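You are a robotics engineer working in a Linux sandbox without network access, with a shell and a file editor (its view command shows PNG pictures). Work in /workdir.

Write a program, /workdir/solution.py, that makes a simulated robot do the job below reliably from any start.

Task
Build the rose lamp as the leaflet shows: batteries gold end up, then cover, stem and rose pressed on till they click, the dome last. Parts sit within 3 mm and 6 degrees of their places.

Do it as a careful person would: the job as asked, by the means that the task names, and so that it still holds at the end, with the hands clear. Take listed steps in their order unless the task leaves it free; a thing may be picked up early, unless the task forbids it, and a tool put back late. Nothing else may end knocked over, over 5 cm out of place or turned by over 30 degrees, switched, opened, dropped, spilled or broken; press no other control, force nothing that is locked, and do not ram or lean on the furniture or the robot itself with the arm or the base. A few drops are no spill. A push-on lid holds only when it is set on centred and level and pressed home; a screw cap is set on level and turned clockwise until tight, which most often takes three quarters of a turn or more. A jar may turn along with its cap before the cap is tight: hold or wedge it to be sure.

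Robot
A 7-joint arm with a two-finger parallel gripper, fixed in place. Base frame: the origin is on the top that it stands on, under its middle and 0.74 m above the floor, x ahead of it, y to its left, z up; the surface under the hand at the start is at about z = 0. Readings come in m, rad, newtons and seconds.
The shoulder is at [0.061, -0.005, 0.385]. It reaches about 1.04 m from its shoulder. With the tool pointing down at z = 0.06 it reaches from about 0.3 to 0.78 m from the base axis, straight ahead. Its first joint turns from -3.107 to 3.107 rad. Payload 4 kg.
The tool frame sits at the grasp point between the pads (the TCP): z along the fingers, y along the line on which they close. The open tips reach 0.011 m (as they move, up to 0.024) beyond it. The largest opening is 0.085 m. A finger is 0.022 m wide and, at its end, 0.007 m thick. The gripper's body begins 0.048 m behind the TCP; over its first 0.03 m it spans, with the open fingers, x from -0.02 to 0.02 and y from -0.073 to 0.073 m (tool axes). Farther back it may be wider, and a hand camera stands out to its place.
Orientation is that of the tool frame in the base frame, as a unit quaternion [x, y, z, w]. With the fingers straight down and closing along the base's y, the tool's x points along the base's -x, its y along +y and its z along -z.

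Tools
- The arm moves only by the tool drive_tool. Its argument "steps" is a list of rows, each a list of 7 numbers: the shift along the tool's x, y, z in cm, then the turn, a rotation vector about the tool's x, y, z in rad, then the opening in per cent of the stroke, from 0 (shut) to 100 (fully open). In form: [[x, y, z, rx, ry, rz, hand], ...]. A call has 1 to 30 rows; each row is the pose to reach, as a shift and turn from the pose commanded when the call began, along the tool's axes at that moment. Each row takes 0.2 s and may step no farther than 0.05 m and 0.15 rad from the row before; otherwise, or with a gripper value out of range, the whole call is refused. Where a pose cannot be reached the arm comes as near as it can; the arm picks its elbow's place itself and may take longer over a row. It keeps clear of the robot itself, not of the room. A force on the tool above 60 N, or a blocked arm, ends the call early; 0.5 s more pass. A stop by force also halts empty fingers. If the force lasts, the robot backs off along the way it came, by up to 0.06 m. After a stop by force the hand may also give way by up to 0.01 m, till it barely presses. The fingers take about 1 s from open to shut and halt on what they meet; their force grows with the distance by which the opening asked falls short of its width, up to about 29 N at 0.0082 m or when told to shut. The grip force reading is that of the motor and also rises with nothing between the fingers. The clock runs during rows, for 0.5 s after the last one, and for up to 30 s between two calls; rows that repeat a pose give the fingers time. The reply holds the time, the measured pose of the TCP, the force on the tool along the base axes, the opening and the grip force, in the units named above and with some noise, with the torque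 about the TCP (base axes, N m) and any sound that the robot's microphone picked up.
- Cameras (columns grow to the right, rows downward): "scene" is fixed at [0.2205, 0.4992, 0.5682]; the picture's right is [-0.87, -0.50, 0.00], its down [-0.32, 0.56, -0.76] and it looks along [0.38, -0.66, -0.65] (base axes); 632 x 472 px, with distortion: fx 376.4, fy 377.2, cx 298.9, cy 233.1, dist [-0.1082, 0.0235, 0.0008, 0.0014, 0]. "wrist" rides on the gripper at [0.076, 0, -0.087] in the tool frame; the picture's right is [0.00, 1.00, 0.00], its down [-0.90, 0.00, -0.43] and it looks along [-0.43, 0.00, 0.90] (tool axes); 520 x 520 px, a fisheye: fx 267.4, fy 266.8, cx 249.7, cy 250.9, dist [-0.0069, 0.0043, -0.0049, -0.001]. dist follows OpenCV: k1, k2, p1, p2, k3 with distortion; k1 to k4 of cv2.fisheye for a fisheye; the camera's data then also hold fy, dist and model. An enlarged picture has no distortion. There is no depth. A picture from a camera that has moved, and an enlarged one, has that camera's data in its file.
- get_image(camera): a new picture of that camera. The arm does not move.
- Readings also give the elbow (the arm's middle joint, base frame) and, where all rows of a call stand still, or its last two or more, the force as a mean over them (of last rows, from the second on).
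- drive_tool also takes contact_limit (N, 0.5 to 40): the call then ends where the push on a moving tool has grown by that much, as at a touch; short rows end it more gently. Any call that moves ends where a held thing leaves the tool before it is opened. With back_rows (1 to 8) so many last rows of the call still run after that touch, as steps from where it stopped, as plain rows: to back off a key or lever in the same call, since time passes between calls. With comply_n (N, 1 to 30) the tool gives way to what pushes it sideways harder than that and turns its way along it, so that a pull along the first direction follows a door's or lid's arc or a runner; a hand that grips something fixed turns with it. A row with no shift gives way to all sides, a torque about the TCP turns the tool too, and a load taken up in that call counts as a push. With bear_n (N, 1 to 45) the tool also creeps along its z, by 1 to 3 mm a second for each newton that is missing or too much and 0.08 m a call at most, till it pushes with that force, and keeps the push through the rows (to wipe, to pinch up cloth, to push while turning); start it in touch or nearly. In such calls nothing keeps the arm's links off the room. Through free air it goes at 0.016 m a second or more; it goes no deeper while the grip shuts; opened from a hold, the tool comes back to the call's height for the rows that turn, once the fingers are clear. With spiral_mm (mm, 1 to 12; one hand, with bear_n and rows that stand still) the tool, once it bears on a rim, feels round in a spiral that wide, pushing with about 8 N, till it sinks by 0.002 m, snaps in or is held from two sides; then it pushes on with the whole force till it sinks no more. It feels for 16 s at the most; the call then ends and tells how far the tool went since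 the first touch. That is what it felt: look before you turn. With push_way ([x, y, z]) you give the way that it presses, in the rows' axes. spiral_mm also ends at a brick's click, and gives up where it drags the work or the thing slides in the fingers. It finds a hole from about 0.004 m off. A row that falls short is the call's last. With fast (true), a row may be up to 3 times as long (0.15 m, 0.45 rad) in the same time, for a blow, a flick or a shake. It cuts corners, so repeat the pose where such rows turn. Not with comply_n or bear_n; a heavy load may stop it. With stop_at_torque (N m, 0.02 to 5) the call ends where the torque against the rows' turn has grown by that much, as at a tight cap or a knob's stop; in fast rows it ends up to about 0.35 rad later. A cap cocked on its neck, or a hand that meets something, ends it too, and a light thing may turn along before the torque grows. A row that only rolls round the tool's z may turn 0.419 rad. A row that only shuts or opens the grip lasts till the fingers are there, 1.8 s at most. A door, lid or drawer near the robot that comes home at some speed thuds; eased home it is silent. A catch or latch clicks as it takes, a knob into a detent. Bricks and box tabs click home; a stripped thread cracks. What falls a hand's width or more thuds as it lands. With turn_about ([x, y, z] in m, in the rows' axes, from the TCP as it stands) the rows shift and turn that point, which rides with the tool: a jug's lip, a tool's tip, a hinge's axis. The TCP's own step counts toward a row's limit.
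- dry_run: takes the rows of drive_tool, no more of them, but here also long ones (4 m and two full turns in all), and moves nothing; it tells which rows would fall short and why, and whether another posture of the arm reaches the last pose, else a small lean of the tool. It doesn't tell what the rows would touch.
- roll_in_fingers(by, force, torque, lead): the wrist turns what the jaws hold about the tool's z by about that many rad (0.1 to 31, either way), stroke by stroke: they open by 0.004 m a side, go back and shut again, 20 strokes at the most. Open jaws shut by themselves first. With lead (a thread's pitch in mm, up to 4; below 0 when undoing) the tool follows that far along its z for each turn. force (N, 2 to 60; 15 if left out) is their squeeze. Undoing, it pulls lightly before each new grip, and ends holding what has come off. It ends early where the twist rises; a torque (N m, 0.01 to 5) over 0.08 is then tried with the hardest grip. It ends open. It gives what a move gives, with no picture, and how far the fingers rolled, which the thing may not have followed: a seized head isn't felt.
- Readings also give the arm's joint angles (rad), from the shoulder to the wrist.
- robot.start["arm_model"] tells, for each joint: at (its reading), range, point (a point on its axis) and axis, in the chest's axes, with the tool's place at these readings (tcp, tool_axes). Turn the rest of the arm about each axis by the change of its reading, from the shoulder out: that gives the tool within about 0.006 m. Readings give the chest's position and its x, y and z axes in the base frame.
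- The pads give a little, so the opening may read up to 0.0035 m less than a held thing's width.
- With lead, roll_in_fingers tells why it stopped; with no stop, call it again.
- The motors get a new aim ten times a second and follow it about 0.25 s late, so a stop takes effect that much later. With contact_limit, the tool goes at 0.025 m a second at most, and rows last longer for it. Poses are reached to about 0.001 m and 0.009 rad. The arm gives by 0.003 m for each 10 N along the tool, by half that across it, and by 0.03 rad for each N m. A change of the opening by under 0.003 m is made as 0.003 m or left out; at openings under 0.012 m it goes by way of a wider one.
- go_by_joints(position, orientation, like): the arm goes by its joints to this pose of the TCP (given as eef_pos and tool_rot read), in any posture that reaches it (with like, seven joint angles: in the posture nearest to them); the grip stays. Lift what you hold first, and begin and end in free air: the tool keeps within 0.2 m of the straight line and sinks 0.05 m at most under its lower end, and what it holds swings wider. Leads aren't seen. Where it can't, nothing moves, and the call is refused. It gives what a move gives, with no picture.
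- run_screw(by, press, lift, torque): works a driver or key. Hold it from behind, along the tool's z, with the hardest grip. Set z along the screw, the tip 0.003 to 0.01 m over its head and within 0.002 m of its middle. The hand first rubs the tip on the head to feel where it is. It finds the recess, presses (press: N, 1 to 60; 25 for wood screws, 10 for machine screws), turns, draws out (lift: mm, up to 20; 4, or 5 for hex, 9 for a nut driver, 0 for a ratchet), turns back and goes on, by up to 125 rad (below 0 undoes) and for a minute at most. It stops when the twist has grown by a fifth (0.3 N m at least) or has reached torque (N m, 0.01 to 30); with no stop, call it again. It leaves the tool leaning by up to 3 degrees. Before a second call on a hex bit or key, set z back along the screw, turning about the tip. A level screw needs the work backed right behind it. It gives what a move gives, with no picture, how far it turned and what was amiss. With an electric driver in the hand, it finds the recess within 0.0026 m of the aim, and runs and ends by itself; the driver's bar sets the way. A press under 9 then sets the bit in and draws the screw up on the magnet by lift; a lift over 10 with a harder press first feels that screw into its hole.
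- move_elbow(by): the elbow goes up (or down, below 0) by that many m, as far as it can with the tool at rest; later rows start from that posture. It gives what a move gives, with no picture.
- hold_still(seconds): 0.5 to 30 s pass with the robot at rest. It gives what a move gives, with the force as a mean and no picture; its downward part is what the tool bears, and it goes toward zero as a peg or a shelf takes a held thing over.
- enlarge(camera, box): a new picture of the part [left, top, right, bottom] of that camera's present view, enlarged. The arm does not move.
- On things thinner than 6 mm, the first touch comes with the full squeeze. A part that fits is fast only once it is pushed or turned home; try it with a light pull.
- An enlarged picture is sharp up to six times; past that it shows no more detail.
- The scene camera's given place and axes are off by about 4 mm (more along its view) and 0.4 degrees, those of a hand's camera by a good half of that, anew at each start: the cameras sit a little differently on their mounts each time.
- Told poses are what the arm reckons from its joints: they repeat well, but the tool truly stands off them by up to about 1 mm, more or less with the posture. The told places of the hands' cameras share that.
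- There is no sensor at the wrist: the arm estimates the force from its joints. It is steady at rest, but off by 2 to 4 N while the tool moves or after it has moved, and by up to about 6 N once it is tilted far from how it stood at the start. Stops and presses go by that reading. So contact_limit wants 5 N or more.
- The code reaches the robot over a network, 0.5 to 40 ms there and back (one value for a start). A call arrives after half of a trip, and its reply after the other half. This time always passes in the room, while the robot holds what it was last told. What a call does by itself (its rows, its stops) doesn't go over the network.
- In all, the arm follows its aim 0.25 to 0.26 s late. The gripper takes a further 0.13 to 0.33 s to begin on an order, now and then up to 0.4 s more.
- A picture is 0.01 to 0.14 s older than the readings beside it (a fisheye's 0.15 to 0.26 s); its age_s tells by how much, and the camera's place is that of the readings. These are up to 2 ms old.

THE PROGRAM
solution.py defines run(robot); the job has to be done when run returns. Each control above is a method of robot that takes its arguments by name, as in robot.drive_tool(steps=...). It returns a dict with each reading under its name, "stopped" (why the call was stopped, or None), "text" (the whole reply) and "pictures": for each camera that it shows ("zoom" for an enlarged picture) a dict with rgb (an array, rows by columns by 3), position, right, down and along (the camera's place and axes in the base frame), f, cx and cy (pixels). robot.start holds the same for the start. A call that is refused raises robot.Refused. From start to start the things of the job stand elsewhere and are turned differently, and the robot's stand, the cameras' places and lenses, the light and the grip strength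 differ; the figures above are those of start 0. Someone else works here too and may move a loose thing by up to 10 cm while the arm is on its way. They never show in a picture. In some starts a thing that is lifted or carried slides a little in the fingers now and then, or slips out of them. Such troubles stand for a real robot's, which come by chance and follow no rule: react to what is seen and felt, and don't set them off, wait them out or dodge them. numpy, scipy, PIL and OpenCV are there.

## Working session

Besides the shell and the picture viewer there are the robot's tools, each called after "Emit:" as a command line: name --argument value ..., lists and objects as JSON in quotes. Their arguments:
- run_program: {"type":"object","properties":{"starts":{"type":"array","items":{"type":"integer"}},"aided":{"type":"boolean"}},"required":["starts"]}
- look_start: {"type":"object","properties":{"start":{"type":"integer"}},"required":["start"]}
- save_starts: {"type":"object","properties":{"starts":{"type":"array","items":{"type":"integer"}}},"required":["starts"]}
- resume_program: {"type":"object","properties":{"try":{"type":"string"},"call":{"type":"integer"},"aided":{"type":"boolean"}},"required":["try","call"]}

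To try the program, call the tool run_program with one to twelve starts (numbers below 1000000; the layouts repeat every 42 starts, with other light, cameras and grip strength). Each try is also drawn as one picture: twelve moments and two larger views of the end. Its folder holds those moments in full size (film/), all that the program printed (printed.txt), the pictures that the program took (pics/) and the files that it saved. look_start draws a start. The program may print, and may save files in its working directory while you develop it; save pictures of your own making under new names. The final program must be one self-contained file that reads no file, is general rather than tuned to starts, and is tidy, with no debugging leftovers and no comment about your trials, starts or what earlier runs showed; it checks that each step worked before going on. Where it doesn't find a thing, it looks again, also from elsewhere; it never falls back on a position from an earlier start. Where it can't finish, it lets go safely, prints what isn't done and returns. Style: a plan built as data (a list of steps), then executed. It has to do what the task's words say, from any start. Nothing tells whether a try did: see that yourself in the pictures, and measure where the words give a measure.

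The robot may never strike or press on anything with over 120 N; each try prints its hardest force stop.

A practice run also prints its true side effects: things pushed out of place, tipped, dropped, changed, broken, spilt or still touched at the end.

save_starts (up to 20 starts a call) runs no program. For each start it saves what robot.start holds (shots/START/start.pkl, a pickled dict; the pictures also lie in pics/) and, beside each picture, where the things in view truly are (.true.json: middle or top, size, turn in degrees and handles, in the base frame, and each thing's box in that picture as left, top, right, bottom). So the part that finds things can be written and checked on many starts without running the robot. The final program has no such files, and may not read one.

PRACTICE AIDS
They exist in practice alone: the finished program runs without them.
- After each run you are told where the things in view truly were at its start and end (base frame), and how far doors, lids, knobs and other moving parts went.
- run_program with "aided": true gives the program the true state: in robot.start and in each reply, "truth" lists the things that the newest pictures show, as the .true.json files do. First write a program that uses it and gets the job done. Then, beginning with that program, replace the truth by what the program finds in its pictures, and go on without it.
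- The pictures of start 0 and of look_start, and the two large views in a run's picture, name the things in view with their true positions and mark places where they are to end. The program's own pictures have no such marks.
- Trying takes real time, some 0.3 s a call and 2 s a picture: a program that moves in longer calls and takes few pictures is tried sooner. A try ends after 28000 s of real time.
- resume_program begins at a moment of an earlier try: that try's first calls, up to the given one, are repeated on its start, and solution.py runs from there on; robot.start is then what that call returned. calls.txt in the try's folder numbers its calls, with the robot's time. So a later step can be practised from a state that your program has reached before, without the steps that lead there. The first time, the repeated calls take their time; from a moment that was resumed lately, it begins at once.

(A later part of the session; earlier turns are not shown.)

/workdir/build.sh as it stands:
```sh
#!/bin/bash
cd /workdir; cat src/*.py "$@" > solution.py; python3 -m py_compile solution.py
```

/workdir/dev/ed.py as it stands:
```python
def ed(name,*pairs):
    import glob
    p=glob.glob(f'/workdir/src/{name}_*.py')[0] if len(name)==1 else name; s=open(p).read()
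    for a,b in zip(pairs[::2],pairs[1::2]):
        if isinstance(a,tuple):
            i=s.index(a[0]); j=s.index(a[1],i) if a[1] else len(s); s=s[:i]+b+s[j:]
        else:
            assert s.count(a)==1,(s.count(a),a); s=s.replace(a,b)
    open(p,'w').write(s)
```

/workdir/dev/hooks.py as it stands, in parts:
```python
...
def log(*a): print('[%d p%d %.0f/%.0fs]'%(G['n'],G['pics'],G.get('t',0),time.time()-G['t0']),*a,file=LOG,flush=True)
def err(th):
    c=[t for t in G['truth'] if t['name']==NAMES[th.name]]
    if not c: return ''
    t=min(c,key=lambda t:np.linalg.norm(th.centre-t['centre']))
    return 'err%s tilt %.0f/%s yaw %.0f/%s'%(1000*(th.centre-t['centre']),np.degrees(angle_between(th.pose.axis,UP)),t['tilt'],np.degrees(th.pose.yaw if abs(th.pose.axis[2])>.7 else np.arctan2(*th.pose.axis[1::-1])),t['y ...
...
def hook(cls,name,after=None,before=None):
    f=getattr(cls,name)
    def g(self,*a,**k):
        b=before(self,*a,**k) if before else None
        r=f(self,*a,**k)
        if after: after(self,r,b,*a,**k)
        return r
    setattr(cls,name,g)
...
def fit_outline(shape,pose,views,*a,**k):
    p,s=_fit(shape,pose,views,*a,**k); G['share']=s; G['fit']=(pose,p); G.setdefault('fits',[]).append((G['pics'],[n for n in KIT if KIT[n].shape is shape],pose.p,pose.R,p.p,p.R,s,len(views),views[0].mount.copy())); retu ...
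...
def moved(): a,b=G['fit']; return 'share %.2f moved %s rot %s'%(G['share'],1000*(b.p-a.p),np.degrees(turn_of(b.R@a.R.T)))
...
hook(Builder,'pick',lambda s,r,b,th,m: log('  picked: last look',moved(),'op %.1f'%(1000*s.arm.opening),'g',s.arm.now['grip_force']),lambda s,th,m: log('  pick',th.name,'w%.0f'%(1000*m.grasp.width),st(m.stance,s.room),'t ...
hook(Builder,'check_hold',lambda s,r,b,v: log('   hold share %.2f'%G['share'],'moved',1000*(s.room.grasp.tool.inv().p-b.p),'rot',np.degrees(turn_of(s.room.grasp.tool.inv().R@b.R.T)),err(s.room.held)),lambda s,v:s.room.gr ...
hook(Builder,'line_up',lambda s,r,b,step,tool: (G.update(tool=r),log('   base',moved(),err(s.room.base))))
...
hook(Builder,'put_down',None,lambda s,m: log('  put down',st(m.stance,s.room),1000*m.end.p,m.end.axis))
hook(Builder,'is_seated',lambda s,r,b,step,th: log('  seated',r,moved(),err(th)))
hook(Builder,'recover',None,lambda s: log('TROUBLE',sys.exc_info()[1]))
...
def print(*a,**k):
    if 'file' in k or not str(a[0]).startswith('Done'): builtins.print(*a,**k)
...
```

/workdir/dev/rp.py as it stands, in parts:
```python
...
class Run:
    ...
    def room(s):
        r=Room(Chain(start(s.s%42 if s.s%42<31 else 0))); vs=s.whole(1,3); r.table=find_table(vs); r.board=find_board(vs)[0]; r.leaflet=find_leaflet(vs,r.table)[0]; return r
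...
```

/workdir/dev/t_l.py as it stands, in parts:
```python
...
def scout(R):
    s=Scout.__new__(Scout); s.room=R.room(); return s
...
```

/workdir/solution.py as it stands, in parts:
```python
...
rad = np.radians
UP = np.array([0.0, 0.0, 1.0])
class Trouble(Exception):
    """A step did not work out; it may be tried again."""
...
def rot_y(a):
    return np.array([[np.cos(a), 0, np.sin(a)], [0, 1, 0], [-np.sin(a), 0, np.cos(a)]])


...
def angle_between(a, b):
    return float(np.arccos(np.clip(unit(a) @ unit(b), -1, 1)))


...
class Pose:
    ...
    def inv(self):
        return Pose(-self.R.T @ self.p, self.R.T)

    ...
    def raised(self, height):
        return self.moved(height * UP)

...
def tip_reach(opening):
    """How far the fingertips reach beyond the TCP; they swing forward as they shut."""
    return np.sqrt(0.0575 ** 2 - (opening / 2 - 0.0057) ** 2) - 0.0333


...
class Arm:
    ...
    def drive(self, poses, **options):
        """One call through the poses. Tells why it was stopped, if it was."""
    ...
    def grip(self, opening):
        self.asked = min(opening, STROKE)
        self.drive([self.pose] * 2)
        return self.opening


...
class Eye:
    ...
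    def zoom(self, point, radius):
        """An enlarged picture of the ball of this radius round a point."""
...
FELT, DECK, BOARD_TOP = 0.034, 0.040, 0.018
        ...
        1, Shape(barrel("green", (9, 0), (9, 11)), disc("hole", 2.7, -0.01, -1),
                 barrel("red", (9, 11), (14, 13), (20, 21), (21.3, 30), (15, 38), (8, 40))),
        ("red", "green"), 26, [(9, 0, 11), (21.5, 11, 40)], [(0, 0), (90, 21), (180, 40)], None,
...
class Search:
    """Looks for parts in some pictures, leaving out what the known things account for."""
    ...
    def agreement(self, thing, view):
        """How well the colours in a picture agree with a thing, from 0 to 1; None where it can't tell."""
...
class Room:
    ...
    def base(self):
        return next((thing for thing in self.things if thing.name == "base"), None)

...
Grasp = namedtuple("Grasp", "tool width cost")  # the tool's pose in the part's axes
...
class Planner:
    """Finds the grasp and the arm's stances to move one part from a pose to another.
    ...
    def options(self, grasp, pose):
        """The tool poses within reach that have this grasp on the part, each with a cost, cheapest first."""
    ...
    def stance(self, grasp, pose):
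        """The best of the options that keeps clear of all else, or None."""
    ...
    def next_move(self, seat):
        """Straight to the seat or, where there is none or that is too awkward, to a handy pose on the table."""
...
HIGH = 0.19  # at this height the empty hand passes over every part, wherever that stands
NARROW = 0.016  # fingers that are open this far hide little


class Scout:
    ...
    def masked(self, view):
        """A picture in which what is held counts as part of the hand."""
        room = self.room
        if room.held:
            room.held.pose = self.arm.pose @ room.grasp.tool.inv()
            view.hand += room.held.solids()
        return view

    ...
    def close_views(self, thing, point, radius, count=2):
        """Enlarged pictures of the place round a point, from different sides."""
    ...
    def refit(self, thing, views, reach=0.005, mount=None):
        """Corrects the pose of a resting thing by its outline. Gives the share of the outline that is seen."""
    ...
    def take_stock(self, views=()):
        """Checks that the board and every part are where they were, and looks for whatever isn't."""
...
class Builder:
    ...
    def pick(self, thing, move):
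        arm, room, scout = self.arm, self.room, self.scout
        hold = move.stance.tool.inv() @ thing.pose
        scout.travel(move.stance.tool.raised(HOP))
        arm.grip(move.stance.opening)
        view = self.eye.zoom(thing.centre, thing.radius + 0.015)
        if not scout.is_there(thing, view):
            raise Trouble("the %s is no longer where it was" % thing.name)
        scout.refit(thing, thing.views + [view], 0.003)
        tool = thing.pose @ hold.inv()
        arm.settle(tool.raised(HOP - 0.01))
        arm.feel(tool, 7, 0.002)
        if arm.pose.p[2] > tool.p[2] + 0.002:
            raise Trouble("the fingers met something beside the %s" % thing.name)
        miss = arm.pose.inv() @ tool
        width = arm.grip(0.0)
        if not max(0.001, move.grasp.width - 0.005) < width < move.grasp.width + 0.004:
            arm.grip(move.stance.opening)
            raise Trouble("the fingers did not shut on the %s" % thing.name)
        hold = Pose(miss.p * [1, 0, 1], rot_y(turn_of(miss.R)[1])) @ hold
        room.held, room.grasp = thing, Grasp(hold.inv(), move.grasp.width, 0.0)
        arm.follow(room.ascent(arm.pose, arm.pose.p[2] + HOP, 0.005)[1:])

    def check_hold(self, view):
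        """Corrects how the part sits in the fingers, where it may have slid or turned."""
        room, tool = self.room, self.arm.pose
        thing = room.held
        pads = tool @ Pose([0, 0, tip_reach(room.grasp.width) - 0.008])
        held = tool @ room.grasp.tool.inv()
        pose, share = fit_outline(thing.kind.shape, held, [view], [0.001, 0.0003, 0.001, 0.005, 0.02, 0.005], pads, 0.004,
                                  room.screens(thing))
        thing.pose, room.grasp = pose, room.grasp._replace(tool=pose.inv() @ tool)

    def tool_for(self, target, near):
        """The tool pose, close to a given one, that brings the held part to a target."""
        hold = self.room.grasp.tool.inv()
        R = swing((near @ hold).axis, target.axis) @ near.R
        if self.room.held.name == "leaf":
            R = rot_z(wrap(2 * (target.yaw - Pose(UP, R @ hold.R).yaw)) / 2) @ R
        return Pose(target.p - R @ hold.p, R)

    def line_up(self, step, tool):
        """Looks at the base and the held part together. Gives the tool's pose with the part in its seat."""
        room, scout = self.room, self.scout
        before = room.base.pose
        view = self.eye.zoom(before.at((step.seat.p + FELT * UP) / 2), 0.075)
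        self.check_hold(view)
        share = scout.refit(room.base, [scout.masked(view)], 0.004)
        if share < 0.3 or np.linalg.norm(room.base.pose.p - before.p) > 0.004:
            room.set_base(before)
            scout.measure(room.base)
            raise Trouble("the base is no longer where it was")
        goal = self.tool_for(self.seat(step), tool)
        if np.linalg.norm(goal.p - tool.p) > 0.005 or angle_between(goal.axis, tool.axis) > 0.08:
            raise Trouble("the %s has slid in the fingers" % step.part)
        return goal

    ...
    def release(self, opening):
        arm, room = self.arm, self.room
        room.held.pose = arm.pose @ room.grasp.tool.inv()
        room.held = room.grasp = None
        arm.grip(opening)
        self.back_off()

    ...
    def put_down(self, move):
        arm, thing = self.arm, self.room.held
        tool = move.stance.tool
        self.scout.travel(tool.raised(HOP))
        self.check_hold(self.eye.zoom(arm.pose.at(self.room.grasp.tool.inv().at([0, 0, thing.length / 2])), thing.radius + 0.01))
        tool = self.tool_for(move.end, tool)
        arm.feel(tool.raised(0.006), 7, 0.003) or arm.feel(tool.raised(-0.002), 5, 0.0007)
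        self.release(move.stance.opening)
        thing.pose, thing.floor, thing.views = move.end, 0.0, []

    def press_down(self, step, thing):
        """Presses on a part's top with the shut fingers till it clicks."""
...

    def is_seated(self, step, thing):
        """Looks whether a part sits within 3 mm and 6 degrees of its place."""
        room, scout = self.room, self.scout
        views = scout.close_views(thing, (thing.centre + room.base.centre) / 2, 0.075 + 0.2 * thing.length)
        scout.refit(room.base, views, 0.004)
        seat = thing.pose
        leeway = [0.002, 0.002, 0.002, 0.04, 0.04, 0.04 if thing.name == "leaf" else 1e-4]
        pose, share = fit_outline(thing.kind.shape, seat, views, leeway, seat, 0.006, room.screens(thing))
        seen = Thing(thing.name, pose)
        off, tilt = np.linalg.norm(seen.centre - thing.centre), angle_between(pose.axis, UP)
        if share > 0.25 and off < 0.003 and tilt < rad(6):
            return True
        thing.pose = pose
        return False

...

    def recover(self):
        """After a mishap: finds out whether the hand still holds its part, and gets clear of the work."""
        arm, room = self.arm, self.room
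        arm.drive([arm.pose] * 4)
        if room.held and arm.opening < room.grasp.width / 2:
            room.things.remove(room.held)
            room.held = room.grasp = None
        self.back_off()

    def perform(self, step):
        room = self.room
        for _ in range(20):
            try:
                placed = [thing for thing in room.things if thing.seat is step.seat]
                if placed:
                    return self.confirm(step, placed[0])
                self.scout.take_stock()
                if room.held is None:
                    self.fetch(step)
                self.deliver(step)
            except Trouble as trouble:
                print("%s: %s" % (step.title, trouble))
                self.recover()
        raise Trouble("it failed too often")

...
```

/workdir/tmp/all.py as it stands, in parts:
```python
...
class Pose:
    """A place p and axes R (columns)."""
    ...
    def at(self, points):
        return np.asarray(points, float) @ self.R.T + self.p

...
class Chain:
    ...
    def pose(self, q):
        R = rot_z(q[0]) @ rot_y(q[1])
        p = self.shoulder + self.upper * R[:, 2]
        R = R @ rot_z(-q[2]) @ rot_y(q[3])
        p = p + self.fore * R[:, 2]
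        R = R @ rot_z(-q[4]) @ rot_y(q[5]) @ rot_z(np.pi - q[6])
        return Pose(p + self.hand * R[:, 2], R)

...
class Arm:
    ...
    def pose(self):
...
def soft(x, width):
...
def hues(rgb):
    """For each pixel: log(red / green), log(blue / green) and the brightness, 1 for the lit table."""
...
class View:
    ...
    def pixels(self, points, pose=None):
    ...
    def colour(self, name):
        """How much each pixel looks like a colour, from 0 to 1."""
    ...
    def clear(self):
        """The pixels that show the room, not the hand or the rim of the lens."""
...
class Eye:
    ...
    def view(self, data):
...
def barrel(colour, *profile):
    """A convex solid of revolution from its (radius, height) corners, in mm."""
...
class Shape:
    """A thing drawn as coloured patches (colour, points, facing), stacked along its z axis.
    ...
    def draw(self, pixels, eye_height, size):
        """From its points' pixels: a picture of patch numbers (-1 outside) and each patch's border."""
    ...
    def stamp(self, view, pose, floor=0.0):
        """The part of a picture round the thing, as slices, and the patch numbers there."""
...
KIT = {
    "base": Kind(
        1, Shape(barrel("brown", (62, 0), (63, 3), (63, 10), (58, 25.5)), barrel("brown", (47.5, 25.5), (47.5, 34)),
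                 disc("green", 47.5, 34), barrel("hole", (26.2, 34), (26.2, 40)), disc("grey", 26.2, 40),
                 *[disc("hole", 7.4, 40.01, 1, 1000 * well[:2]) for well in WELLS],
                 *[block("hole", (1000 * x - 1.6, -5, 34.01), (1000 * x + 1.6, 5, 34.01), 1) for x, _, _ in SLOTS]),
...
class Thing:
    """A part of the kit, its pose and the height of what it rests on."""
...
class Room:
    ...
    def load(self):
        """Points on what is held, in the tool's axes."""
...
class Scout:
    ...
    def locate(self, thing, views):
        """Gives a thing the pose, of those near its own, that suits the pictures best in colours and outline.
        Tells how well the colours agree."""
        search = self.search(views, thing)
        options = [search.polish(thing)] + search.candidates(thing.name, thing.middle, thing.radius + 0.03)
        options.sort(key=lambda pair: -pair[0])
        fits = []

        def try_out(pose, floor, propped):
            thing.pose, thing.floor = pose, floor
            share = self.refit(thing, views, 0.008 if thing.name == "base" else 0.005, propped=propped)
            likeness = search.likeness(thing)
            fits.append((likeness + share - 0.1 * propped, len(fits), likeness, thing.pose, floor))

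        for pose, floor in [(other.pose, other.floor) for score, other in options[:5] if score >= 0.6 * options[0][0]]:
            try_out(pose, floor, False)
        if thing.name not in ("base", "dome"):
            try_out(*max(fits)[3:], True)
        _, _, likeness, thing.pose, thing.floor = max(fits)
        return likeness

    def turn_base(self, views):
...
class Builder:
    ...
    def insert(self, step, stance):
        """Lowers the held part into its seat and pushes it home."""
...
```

View /workdir/tmp/a.png

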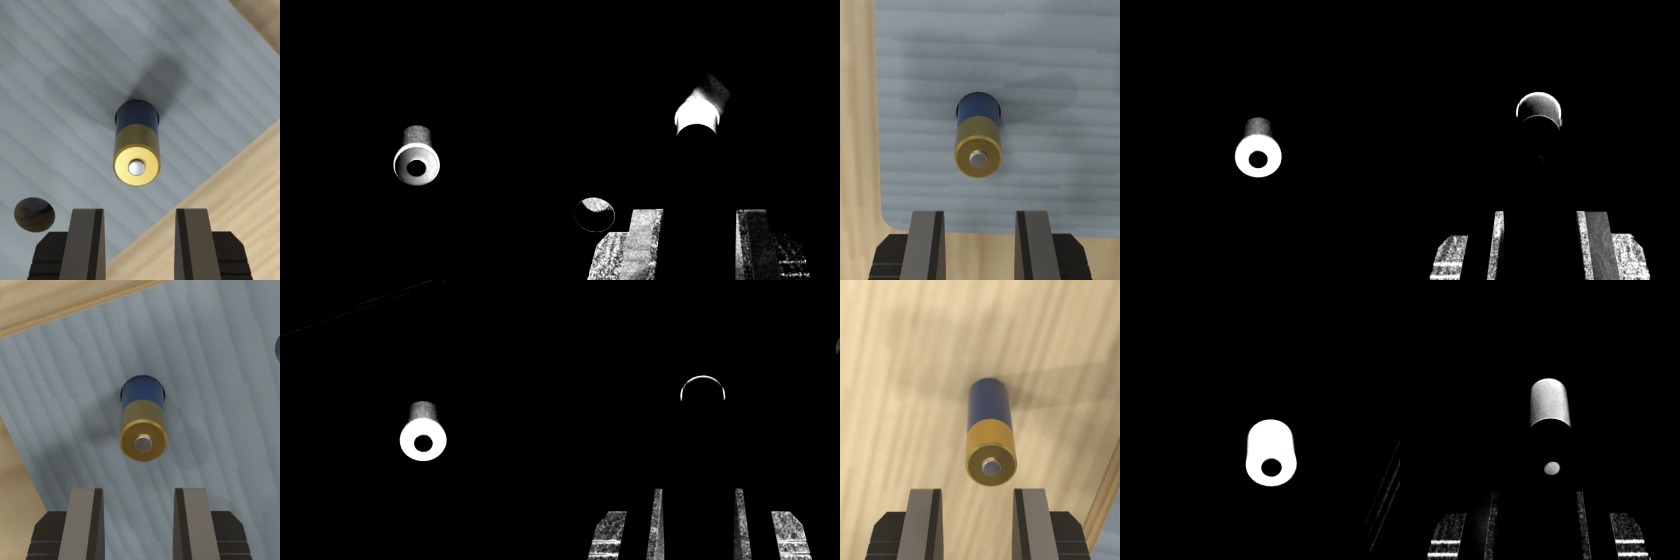

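```bash
cd /workdir/dev && cat > t_c.py <<'E'
from t_l import *
S={'gold':[],'navy':[],'bg':[]}
for run in ('012_start8','013_start0','013_start3','013_start20','013_start23'):
    R=Run(run); F=pickle.load(open(R.d+'/fits.pkl','rb')); done=set()
    for k,n,_,_,p,Rr,sh,nv,m in F[::-1]:
        if n==['battery'] and sh>0.4 and k not in done:
            done.add(k); R.mount[:]=m; v=R.view(k); pose=Pose(p,Rr); shape=KIT['battery'].shape
            floor=0.018 if abs(p[2]-0.004)<0.001 else 0.04 if abs(p[2]-0.006)<0.0015 and Rr[2,2]>.9 else 0
            w,lab=shape.stamp(v,pose,floor); a,b,l=hues(v.rgb); X=np.stack([a-v.tint[0],b-v.tint[1],l],-1); cl=v.clear()
            for c in ('gold','navy'):
                mk=cv2.erode(((shape.colours==c)[lab]&cl[w]).astype(np.uint8),np.ones((7,7)))>0
                if mk.sum()>100: S[c].append((run,k,floor,X[w][mk][::5]))
            mk=(cv2.dilate((lab>=0).astype(np.uint8),np.ones((9,9)))==0)&cl[w]
            if floor!=0.04 and p[2]<0.01: S['bg'].append((run,k,floor,X[w][mk][::9]))
pickle.dump(S,open('../tmp/S.pkl','wb'))
for c in S:
    for r,k,f,X in S[c][::3]: print(c,r,k,f,np.round(np.percentile(X,[10,50,90],axis=0).T,2).tolist())
E
python3 t_c.py
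```

```text
gold 012_start8 92 0.04 [[0.1, 0.14, 0.16], [-0.66, -0.6, -0.53], [0.12, 0.13, 0.14]]
gold 012_start8 88 0 [[0.11, 0.26, 0.31], [-0.89, -0.78, -0.52], [0.41, 0.62, 0.79]]
gold 012_start8 65 0 [[0.25, 0.27, 0.28], [-0.87, -0.85, -0.81], [0.56, 0.63, 0.7]]
gold 012_start8 62 0 [[0.23, 0.25, 0.26], [-0.8, -0.76, -0.6], [0.73, 0.78, 0.8]]
gold 012_start8 41 0 [[0.24, 0.26, 0.28], [-0.87, -0.83, -0.77], [0.56, 0.69, 0.79]]
gold 013_start0 70 0.04 [[0.04, 0.1, 0.13], [-0.75, -0.66, -0.47], [0.14, 0.18, 0.21]]
gold 013_start0 66 0.018 [[0.05, 0.08, 0.09], [-0.54, -0.51, -0.36], [0.5, 0.53, 0.58]]
gold 013_start0 38 0 [[0.28, 0.29, 0.3], [-0.93, -0.91, -0.87], [0.42, 0.62, 0.68]]
gold 013_start0 30 0.04 [[0.14, 0.16, 0.18], [-0.69, -0.65, -0.57], [0.14, 0.15, 0.16]]
gold 013_start0 25 0 [[0.23, 0.26, 0.27], [-0.82, -0.78, -0.59], [0.72, 0.74, 0.75]]
gold 013_start3 56 0 [[0.23, 0.25, 0.28], [-1.03, -0.96, -0.91], [0.3, 0.42, 0.55]]
gold 013_start3 53 0 [[0.22, 0.26, 0.29], [-0.82, -0.74, -0.58], [0.51, 0.61, 0.67]]
gold 013_start3 43 0 [[0.19, 0.24, 0.3], [-0.92, -0.79, -0.69], [0.34, 0.62, 0.75]]
gold 013_start3 36 0.04 [[0.14, 0.19, 0.24], [-0.73, -0.64, -0.54], [0.1, 0.12, 0.13]]
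gold 013_start3 32 0 [[0.24, 0.27, 0.28], [-0.89, -0.84, -0.62], [0.64, 0.7, 0.74]]
gold 013_start3 20 0 [[0.24, 0.27, 0.27], [-0.87, -0.84, -0.63], [0.75, 0.79, 0.83]]
gold 013_start20 60 0 [[0.28, 0.29, 0.3], [-0.94, -0.91, -0.86], [0.28, 0.53, 0.6]]
gold 013_start20 57 0 [[0.23, 0.25, 0.26], [-0.79, -0.75, -0.6], [0.71, 0.78, 0.8]]
gold 013_start20 44 0 [[0.14, 0.27, 0.28], [-0.86, -0.82, -0.49], [0.55, 0.82, 0.86]]
gold 013_start20 39 0 [[0.24, 0.25, 0.27], [-0.8, -0.75, -0.59], [0.73, 0.81, 0.83]]
gold 013_start20 31 0 [[0.25, 0.28, 0.29], [-0.91, -0.89, -0.85], [0.28, 0.54, 0.59]]
gold 013_start20 27 0 [[0.21, 0.25, 0.27], [-0.79, -0.72, -0.55], [0.5, 0.7, 0.8]]
gold 013_start20 13 0 [[0.23, 0.25, 0.26], [-0.79, -0.75, -0.6], [0.72, 0.81, 0.83]]
gold 013_start23 48 0 [[0.25, 0.27, 0.28], [-0.81, -0.76, -0.61], [0.77, 0.79, 0.82]]
gold 013_start23 37 0 [[0.28, 0.29, 0.3], [-0.92, -0.89, -0.86], [0.38, 0.63, 0.69]]
gold 013_start23 29 0.04 [[0.03, 0.1, 0.14], [-0.77, -0.7, -0.52], [0.15, 0.17, 0.22]]
gold 013_start23 25 0 [[0.24, 0.27, 0.29], [-0.84, -0.8, -0.62], [0.58, 0.64, 0.74]]
navy 012_start8 90 0 [[-0.41, -0.21, -0.12], [0.25, 0.32, 0.42], [0.23, 0.28, 0.32]]
navy 012_start8 87 0 [[0.02, 0.07, 0.12], [-0.15, -0.01, 0.07], [0.27, 0.3, 0.43]]
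navy 012_start8 63 0 [[-0.1, -0.05, 0.05], [-0.01, 0.17, 0.23], [0.26, 0.31, 0.38]]
navy 012_start8 41 0 [[-0.33, -0.24, -0.17], [0.33, 0.37, 0.43], [0.31, 0.37, 0.46]]
navy 013_start0 68 0 [[-0.45, -0.33, -0.24], [0.32, 0.41, 0.5], [0.17, 0.23, 0.26]]
navy 013_start0 65 0.018 [[-0.27, -0.24, -0.16], [0.23, 0.33, 0.35], [0.37, 0.42, 0.51]]
navy 013_start0 35 0 [[-0.01, 0.04, 0.09], [-0.11, 0.02, 0.12], [0.27, 0.33, 0.42]]
navy 013_start0 25 0 [[-0.05, -0.0, 0.06], [-0.01, 0.11, 0.18], [0.37, 0.4, 0.46]]
navy 013_start3 55 0 [[-0.43, -0.34, -0.16], [0.28, 0.43, 0.48], [0.25, 0.29, 0.35]]
navy 013_start3 44 0 [[-0.54, -0.39, -0.26], [0.39, 0.44, 0.49], [0.31, 0.37, 0.42]]
navy 013_start3 41 0 [[0.0, 0.06, 0.11], [-0.13, 0.0, 0.11], [0.25, 0.3, 0.42]]
navy 013_start3 32 0 [[-0.03, 0.04, 0.1], [-0.1, 0.04, 0.13], [0.23, 0.28, 0.41]]
navy 013_start3 20 0 [[-0.12, -0.05, 0.05], [0.04, 0.2, 0.28], [0.4, 0.43, 0.45]]
navy 013_start20 59 0 [[-0.28, -0.18, -0.06], [0.16, 0.29, 0.36], [0.22, 0.27, 0.31]]
navy 013_start20 53 0 [[-0.04, -0.0, 0.06], [-0.01, 0.1, 0.15], [0.41, 0.43, 0.5]]
navy 013_start20 41 0 [[0.02, 0.06, 0.1], [-0.13, -0.02, 0.04], [0.25, 0.29, 0.42]]
navy 013_start20 31 0 [[-0.52, -0.39, -0.15], [0.25, 0.43, 0.49], [0.29, 0.34, 0.4]]
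navy 013_start20 27 0 [[-0.04, 0.02, 0.09], [-0.07, 0.08, 0.17], [0.33, 0.4, 0.51]]
navy 013_start20 13 0 [[-0.04, 0.01, 0.07], [-0.04, 0.1, 0.17], [0.42, 0.47, 0.54]]
navy 013_start23 38 0 [[-0.47, -0.32, -0.13], [0.23, 0.39, 0.48], [0.22, 0.26, 0.27]]
navy 013_start23 35 0 [[0.02, 0.06, 0.09], [-0.1, 0.01, 0.08], [0.28, 0.32, 0.43]]
navy 013_start23 25 0 [[0.01, 0.06, 0.1], [-0.11, 0.0, 0.11], [0.21, 0.24, 0.39]]
bg 012_start8 88 0 [[0.11, 0.13, 0.15], [-0.29, -0.26, -0.24], [0.65, 0.88, 0.98]]
bg 012_start8 62 0 [[0.11, 0.12, 0.13], [-0.28, -0.26, -0.24], [0.68, 0.83, 0.93]]
bg 013_start0 66 0.018 [[-0.08, -0.06, -0.05], [-0.0, 0.01, 0.02], [0.6, 0.7, 0.81]]
bg 013_start0 35 0 [[0.1, 0.12, 0.13], [-0.27, -0.24, -0.23], [0.65, 0.84, 0.99]]
bg 013_start0 23 0 [[0.1, 0.11, 0.13], [-0.26, -0.24, -0.22], [0.64, 0.86, 0.99]]
bg 013_start3 42 0 [[0.1, 0.11, 0.13], [-0.25, -0.23, -0.22], [0.58, 0.92, 1.0]]
bg 013_start3 31 0 [[0.11, 0.12, 0.14], [-0.3, -0.28, -0.25], [0.7, 0.85, 0.95]]
bg 013_start3 19 0 [[0.1, 0.11, 0.12], [-0.25, -0.23, -0.21], [0.68, 0.87, 0.98]]
bg 013_start20 53 0 [[0.11, 0.12, 0.15], [-0.3, -0.27, -0.24], [0.71, 0.82, 0.9]]
bg 013_start20 41 0 [[0.1, 0.11, 0.14], [-0.26, -0.23, -0.21], [0.63, 0.89, 0.97]]
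bg 013_start20 29 0 [[-0.06, 0.12, 0.16], [-0.3, -0.25, -0.0], [0.53, 0.73, 0.93]]
bg 013_start20 18 0 [[0.11, 0.13, 0.17], [-0.31, -0.28, -0.24], [0.42, 0.71, 0.9]]
bg 013_start23 48 0 [[0.13, 0.16, 2.51], [-0.29, -0.27, 0.54], [0.64, 0.87, 0.95]]
bg 013_start23 25 0 [[0.09, 0.11, 0.14], [-0.25, -0.23, -0.21], [0.65, 0.93, 1.0]]
```

```bash
cd /workdir && python3 - <<'E'
import sys; sys.path.insert(0,'dev')
from ed import ed
ed('c','''soft(-b - 0.47, 0.09) * soft(a + 0.03, 0.05) * soft(-b - 1.6 * a, 0.1) * soft(v - 0.3, 0.1),''','''(soft(-b - 0.5 * a - 0.36, 0.07) * soft(a + 0.03, 0.05) * soft(-b - 1.6 * a, 0.1)
                             * soft(v - 0.3, 0.1)),''',
'''soft(0.43 - v, 0.07) * soft(b + 0.16, 0.06) * soft(0.2 - a, 0.05) * soft(a + 1.5 * b + 0.15, 0.1),''','''(soft(0.43 + 1.2 * np.maximum(b - 0.03, 0) - v, 0.07) * soft(b + 0.16, 0.06) * soft(0.2 - a, 0.05)
                             * soft(a + 1.5 * b + 0.15, 0.1)),''')
E
cd dev; cat > t_rose.py <<'E'
from t_l import *
data=[]
for run,mount,ks in (('013_start23',[0.6,-1.6,4,2.1,-4.9,0.1],[106,113,125,142,157,166,183,188]),('013_start0',[-0.1,-1.3,0.1,5.9,1.9,2.4],[126,138,140,145])):
    R=Run(run); R.mount[:]=np.array(mount)/1000; s=scout(R); F=pickle.load(open(R.d+'/fits.pkl','rb'))
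    for k in ks:
        f=[x for x in F if x[0]==k+1 and x[1]==['rose']][-1]
        th=Thing('rose',Pose(f[4],f[5]),0.018 if run[-1]=='0' else 0.0); s.room.things=[th]; vs=[R.view(k),R.view(k+1)]
        if k in(113,125,142,157,166,183): s.locate(th,vs)
        data+=[(v,th.pose) for v in vs]
def iou(prof):
    sh=Shape(barrel("green",(9,0),(9,11)),barrel('red',*prof)); t=0
    for v,p in data:
        w,lab=KIT['rose'].shape.stamp(v,p)
        px=v.pixels(p.at(sh.points)); lab,_=sh.draw(px,(v.pose.p-p.p)@p.axis,tuple(v.size)); m=(lab==1)&v.clear(); c=v.colour('red')*v.clear()
        t+=c[m].sum()/(m.sum()+c.sum()-c[m].sum())
    return t/len(data)
P=np.array([(9,11),(14,13),(20,21),(21.3,30),(15,38),(8,40)],float); b=iou(P); print(b)
for st in (1,1,0.5,0.5):
    for i in range(1,6):
        for j in (0,1):
            for sg in (1,-1):
                while True:
                    Q=P.copy(); Q[i,j]+=sg*st; c=iou(Q)
                    if c>b+1e-4: P,b=Q,c
                    else: break
    print(b,P.tolist())
E
time python3 t_rose.py
```

```text
0.9204176479241212
0.9290510849115049 [[9.0, 11.0], [14.0, 13.0], [20.0, 21.0], [21.3, 30.0], [12.0, 38.0], [0.0, 38.0]]
0.9296607461909462 [[9.0, 11.0], [14.0, 13.0], [20.0, 21.0], [21.3, 30.0], [10.0, 38.0], [0.0, 38.0]]
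0.933133607420916 [[9.0, 11.0], [14.0, 13.5], [20.0, 20.5], [21.8, 30.0], [10.0, 37.5], [0.0, 38.0]]
0.9351405450166012 [[9.0, 11.0], [14.5, 13.5], [19.5, 19.5], [21.8, 30.0], [11.0, 37.0], [0.0, 38.0]]
real	0m31.810s
user	0m31.375s
sys	0m0.667s
```

```bash
cd /workdir && python3 - <<'E'
import sys; sys.path.insert(0,'dev')
from ed import ed
ed('e','barrel("red", (9, 11), (14, 13), (20, 21), (21.3, 30), (15, 38), (8, 40))','barrel("red", (9, 11), (14.5, 13.5), (19.5, 19.5), (21.8, 30), (11, 37), (3, 38))')
ed('i',('        def try_out(','        return likeness\n'),'''        def try_out(pose, floor, propped=False):
            thing.pose, thing.floor = pose, floor
            share = self.refit(thing, views, 0.008 if thing.name == "base" else 0.005, propped=propped)
            likeness = search.likeness(thing)
            return Fit(likeness + share, likeness, thing.pose, floor)

        starts = [(other.pose, other.floor) for score, other in options[:5] if score >= 0.6 * options[0][0]]
        best = max((try_out(*start) for start in starts), key=lambda fit: fit.score)
        if thing.name not in ("base", "dome"):
            free = try_out(best.pose, best.floor, True)
            differs = angle_between(free.pose.axis, best.pose.axis) > 0.12 or abs((free.pose.p - best.pose.p)[2]) > 0.003
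            if differs and free.score > best.score + 0.1:
                best = free
        thing.pose, thing.floor = best.pose, best.floor
''','        return likeness\n','        return best.likeness\n','        fits = []\n','',
'''NARROW = 0.016  # fingers that are open this far hide little
''','''NARROW = 0.016  # fingers that are open this far hide little
Fit = namedtuple("Fit", "score likeness pose floor")
''')
ed('j',
'''        hold = move.stance.tool.inv() @ thing.pose
''','''        hold = move.stance.tool.inv() @ thing.pose
        thing.misses += 1
''',
'''        room.held, room.grasp = thing, Grasp(hold.inv(), move.grasp.width, 0.0)
''','''        room.held, room.grasp = thing, Grasp(hold.inv(), move.grasp.width, 0.0)
        thing.misses = 0
''',
('    def check_hold(','    def tool_for'),'''    def check_hold(self):
        """Looks how the part sits in the fingers, where it may have slid or turned."""
        room, tool = self.room, self.arm.pose
        thing = room.held
        held = tool @ room.grasp.tool.inv()
        view = self.eye.zoom(held.at([0, 0, min(thing.length / 2, 0.025)]), min(thing.radius, 0.055) + 0.012)
        search, screens = self.scout.search([view]), room.screens(thing)
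        pads = tool @ Pose([0, 0, tip_reach(room.grasp.width) - 0.008])
        fits = []
        for slide, turn in product((0.0, 0.006), (0.0, 0.2, -0.2, 0.45, -0.45)):
            start = pads @ Pose([0, 0, 0], rot_y(turn)) @ pads.inv() @ held.raised(-slide)
            pose, share = fit_outline(thing.kind.shape, start, [view], [0.001, 0.0003, 0.001, 0.005, 0.02, 0.005], pads,
                                      0.004, screens)
            doubt = 0.15 * bool(slide or turn) + 0.1 * abs(turn)
            fits.append((share + search.likeness(Thing(thing.name, pose)) - doubt, pose))
        thing.pose = max(fits, key=lambda fit: fit[0])[1]
        room.grasp = room.grasp._replace(tool=thing.pose.inv() @ tool)

''',
'''        view = self.eye.zoom(before.at((step.seat.p + FELT * UP) / 2), 0.075)
        self.check_hold(view)
        share = scout.refit(room.base, [scout.masked(view)], 0.004)
''','''        self.check_hold()
        share = scout.refit(room.base, [scout.masked(self.eye.zoom(before.at(FELT * UP), 0.07))], 0.004)
''',
'''        self.check_hold(self.eye.zoom(arm.pose.at(self.room.grasp.tool.inv().at([0, 0, thing.length / 2])), thing.radius + 0.01))
''','''        self.check_hold()
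''',
('    def is_seated(','    def recover'),'''    def inspect(self, step, thing):
        """Looks how a part sits. Gives how far it is beside its seat, how far above it, and its tilt."""
        room, scout = self.room, self.scout
        views = scout.close_views(thing, (thing.centre + room.base.centre) / 2, 0.075 + 0.2 * thing.length)
        scout.refit(room.base, views, 0.004)
        seat = self.seat(step)
        leeway = [0.002, 0.002, 0.003, 0.04, 0.04, 0.04 if thing.name == "leaf" else 1e-4]
        fits = [fit_outline(thing.kind.shape, start, views, leeway, start, 0.006, room.screens(thing))
                for start in (seat, seat.raised(step.gates[-1] / 2))]
        thing.pose, share = max(fits, key=lambda fit: fit[1])
        off = thing.centre - seat.at([0, 0, thing.length / 2])
        return (np.hypot(*off[:2]), off[2], angle_between(thing.pose.axis, UP)) if share > 0.18 else (np.inf,) * 3

    def deliver(self, step):
        """Takes the held part to its seat or, for a new grasp, to the table."""
        room = self.room
        thing = room.held
        seat = self.seat(step) if thing.name == step.part and thing.misses < 4 else None
        thing.misses += 1
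        move = Planner(room, thing, slack=0.002).next_move(seat)
        if move is None:
            raise Trouble("there is no place for the %s as it is held" % thing.name)
        if move.end is not seat:
            return self.put_down(move)
        self.insert(step, move.stance)
        thing.seat = step.seat
        self.release(move.stance.opening)

    def confirm(self, step, thing):
        """Makes sure that a part sits within 3 mm and 6 degrees of its place and, if it has to, that it has clicked."""
        beside, above, tilt = self.inspect(step, thing)
        if step.clicks and not self.arm.clicked and beside < 0.006 and tilt < rad(15):
            self.press_down(step, thing)
            beside, above, tilt = self.inspect(step, thing)
        if not (step.clicks and self.arm.clicked) and (np.hypot(beside, above) > 0.003 or tilt > rad(6)):
            thing.seat = None
            raise Trouble("the %s does not sit right" % thing.name)
        thing.pose = self.seat(step)

''',
'''        room.held = room.grasp = None
        arm.grip(opening)''','''        room.held.misses = 0
        room.held = room.grasp = None
        arm.grip(opening)''',
'''                self.scout.take_stock()
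                if room.held is None:''','''                if room.held is None or room.base is None:
                    self.scout.take_stock()
                if room.held is None:''',
'''        arm.drive([arm.pose] * 4)
''','''        arm.now = arm.robot.hold_still(seconds=1.0)
''')
ed('dev/hooks.py',"lambda s,r,b,v: log('   hold share %.2f'%G['share'],","lambda s,r,b: log('   hold share %.2f'%G['fits'][-10][6],","lambda s,v:s.room.grasp.tool.inv())","lambda s:s.room.grasp.tool.inv())",
"hook(Builder,'is_seated',lambda s,r,b,step,th: log('  seated',r,moved(),err(th)))","hook(Builder,'inspect',lambda s,r,b,step,th: log('  seated %.1f %.1f %.1f'%(1000*r[0],1000*r[1],np.degrees(r[2])),'shares %.2f %.2f'%(G['fits'][-2][6],G['fits'][-1][6]),err(th)))")
E
./build.sh dev/hooks.py && python3 -c "import ast;ast.parse(open('solution.py').read())" && cd dev && python3 t_l.py && cat > t_h.py <<'E'
from t_l import *
import builtins
for run in ('012_start8','013_start0','013_start3','013_start23'):
    R=Run(run); F=pickle.load(open(R.d+'/fits.pkl','rb')); s=scout(R)
    b=[x for x in F if x[1]==['base']][-1]; base=Thing('base',Pose(b[4],b[5])); R.mount[:]=b[8]
    out=[]
    for k in range(1,len(R.f)):
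        if 'wrist' in R.f[k]:
            v=R.view(k); a=Search(s.room,[v],[]).agreement(base,v)
            if a is not None: out.append(round(float(a),1))
    print(run,out)
E
python3 t_h.py
```

```text
rose 113 like 0.94 share 0.35 was 0.22 moved [ 6.3 -4.4 -2. ] tilt 59 2.7s
rose 125 like 0.94 share 0.40 was 0.20 moved [-1.4  0.4 -3. ] tilt 59 2.2s
rose 142 like 0.92 share 0.40 was 0.18 moved [-2.4 -2.2 -3. ] tilt 59 2.3s
rose 157 like 0.93 share 0.30 was 0.14 moved [-2.7  1.5 -3. ] tilt 59 2.7s
rose 166 like 0.94 share 0.41 was 0.17 moved [-3.2  0.9 -3. ] tilt 59 2.7s
rose 183 like 0.92 share 0.37 was 0.29 moved [-0.7  0.5 -1.1] tilt 83 2.2s
battery 16 like 0.62 share 0.52 was 0.20 moved [  0.4   0.5 -14. ] tilt 0 1.8s
battery 44 like 0.61 share 0.47 was 0.19 moved [ -0.2   0.4 -14. ] tilt 0 1.6s
battery 56 like 0.64 share 0.62 was 0.19 moved [  0.3   0.  -14. ] tilt 0 1.6s
rose 138 like 0.95 share 0.25 was 0.17 moved [0.5 0.3 0. ] tilt 0 2.3s
cover 76 like 0.92 share 0.33 was 0.32 moved [ 0.1  0.  -0. ] tilt 0 2.6s
leaf 116 like 0.95 share 0.65 was 0.64 moved [ 0. -0.  0.] tilt 0 1.2s
stem 87 like 0.97 share 0.69 was 0.67 moved [0.1 0.  0. ] tilt 90 0.9s
battery 22 like 0.79 share 0.59 was 0.56 moved [0. 0. 0.] tilt 0 1.3s
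012_start8 [0.6, 0.7, 0.7, 0.7, 0.6, 0.7, 0.7, 0.7, 0.7, 0.7, 0.7, 0.7, 0.6, 0.6, 0.7, 0.7, 0.7, 0.7, 0.8, 0.7, 0.7, 0.6, 0.6, 0.7, 0.7, 0.7, 0.7, 0.8, 0.7, 0.6, 0.6, 0.6, 0.7, 0.7, 0.7, 0.7, 0.7, 0.7, 0.7, 0.7, 0.6, 0.7, 0.7, 0.7, 0.5, 0.7, 0.6, 0.5, 0.5, 0.6, 0.6, 0.4, 0.6, 0.5, 0.6, 0.6, 0.5, 0.6, 0.5, 0.4]
013_start0 [0.7, 0.7, 0.7, 0.7, 0.6, 0.8, 0.7, 0.6, 0.7, 0.7, 0.6, 0.7, 0.7, 0.6, 0.7, 0.6, 0.7, 0.6, 0.7, 0.7, 0.6, 0.6, 0.5, 0.6, 0.5, 0.6, 0.5, 0.6, 0.6, 0.5, 0.6, 0.6, 0.5, 0.6, 0.6, 0.5, 0.5, 0.2, 0.2, 0.2, 0.2, 0.2, 0.2, 0.2, 0.2, 0.2, 0.2, 0.2, 0.2, 0.2, 0.2, 0.2, 0.2, 0.2, 0.2, 0.2]
013_start3 [0.6, 0.7, 0.7, 0.6, 0.7, 0.8, 0.7, 0.7, 0.8, 0.6, 0.7, 0.8, 0.7, 0.7, 0.6, 0.7, 0.6, 0.5, 0.5, 0.6, 0.5, 0.5, 0.5, 0.6, 0.6, 0.6, 0.6, 0.5, 0.4]
013_start23 [0.6, 0.7, 0.7, 0.7, 0.6, 0.7, 0.8, 0.7, 0.7, 0.7, 0.7, 0.7, 0.7, 0.6, 0.8, 0.6, 0.5, 0.6, 0.6, 0.5, 0.6, 0.5, 0.6, 0.5, 0.5, 0.6, 0.6, 0.5, 0.5, 0.6, 0.6, 0.5, 0.5, 0.6, 0.5, 0.8, 0.6, 0.5, 0.5, 0.6, 0.5]
```

```bash
cd /workdir && python3 - <<'E'
import sys; sys.path.insert(0,'dev')
from ed import ed
ed('i','''        before = thing.pose
        for _ in range(3):''','''        before, fresh = thing.pose, not thing.views
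        for _ in range(3):''','if first or np.linalg.norm(thing.pose.p - before.p)','if fresh or np.linalg.norm(thing.pose.p - before.p)')
E
./build.sh dev/hooks.py
```

```text
(no output)
```

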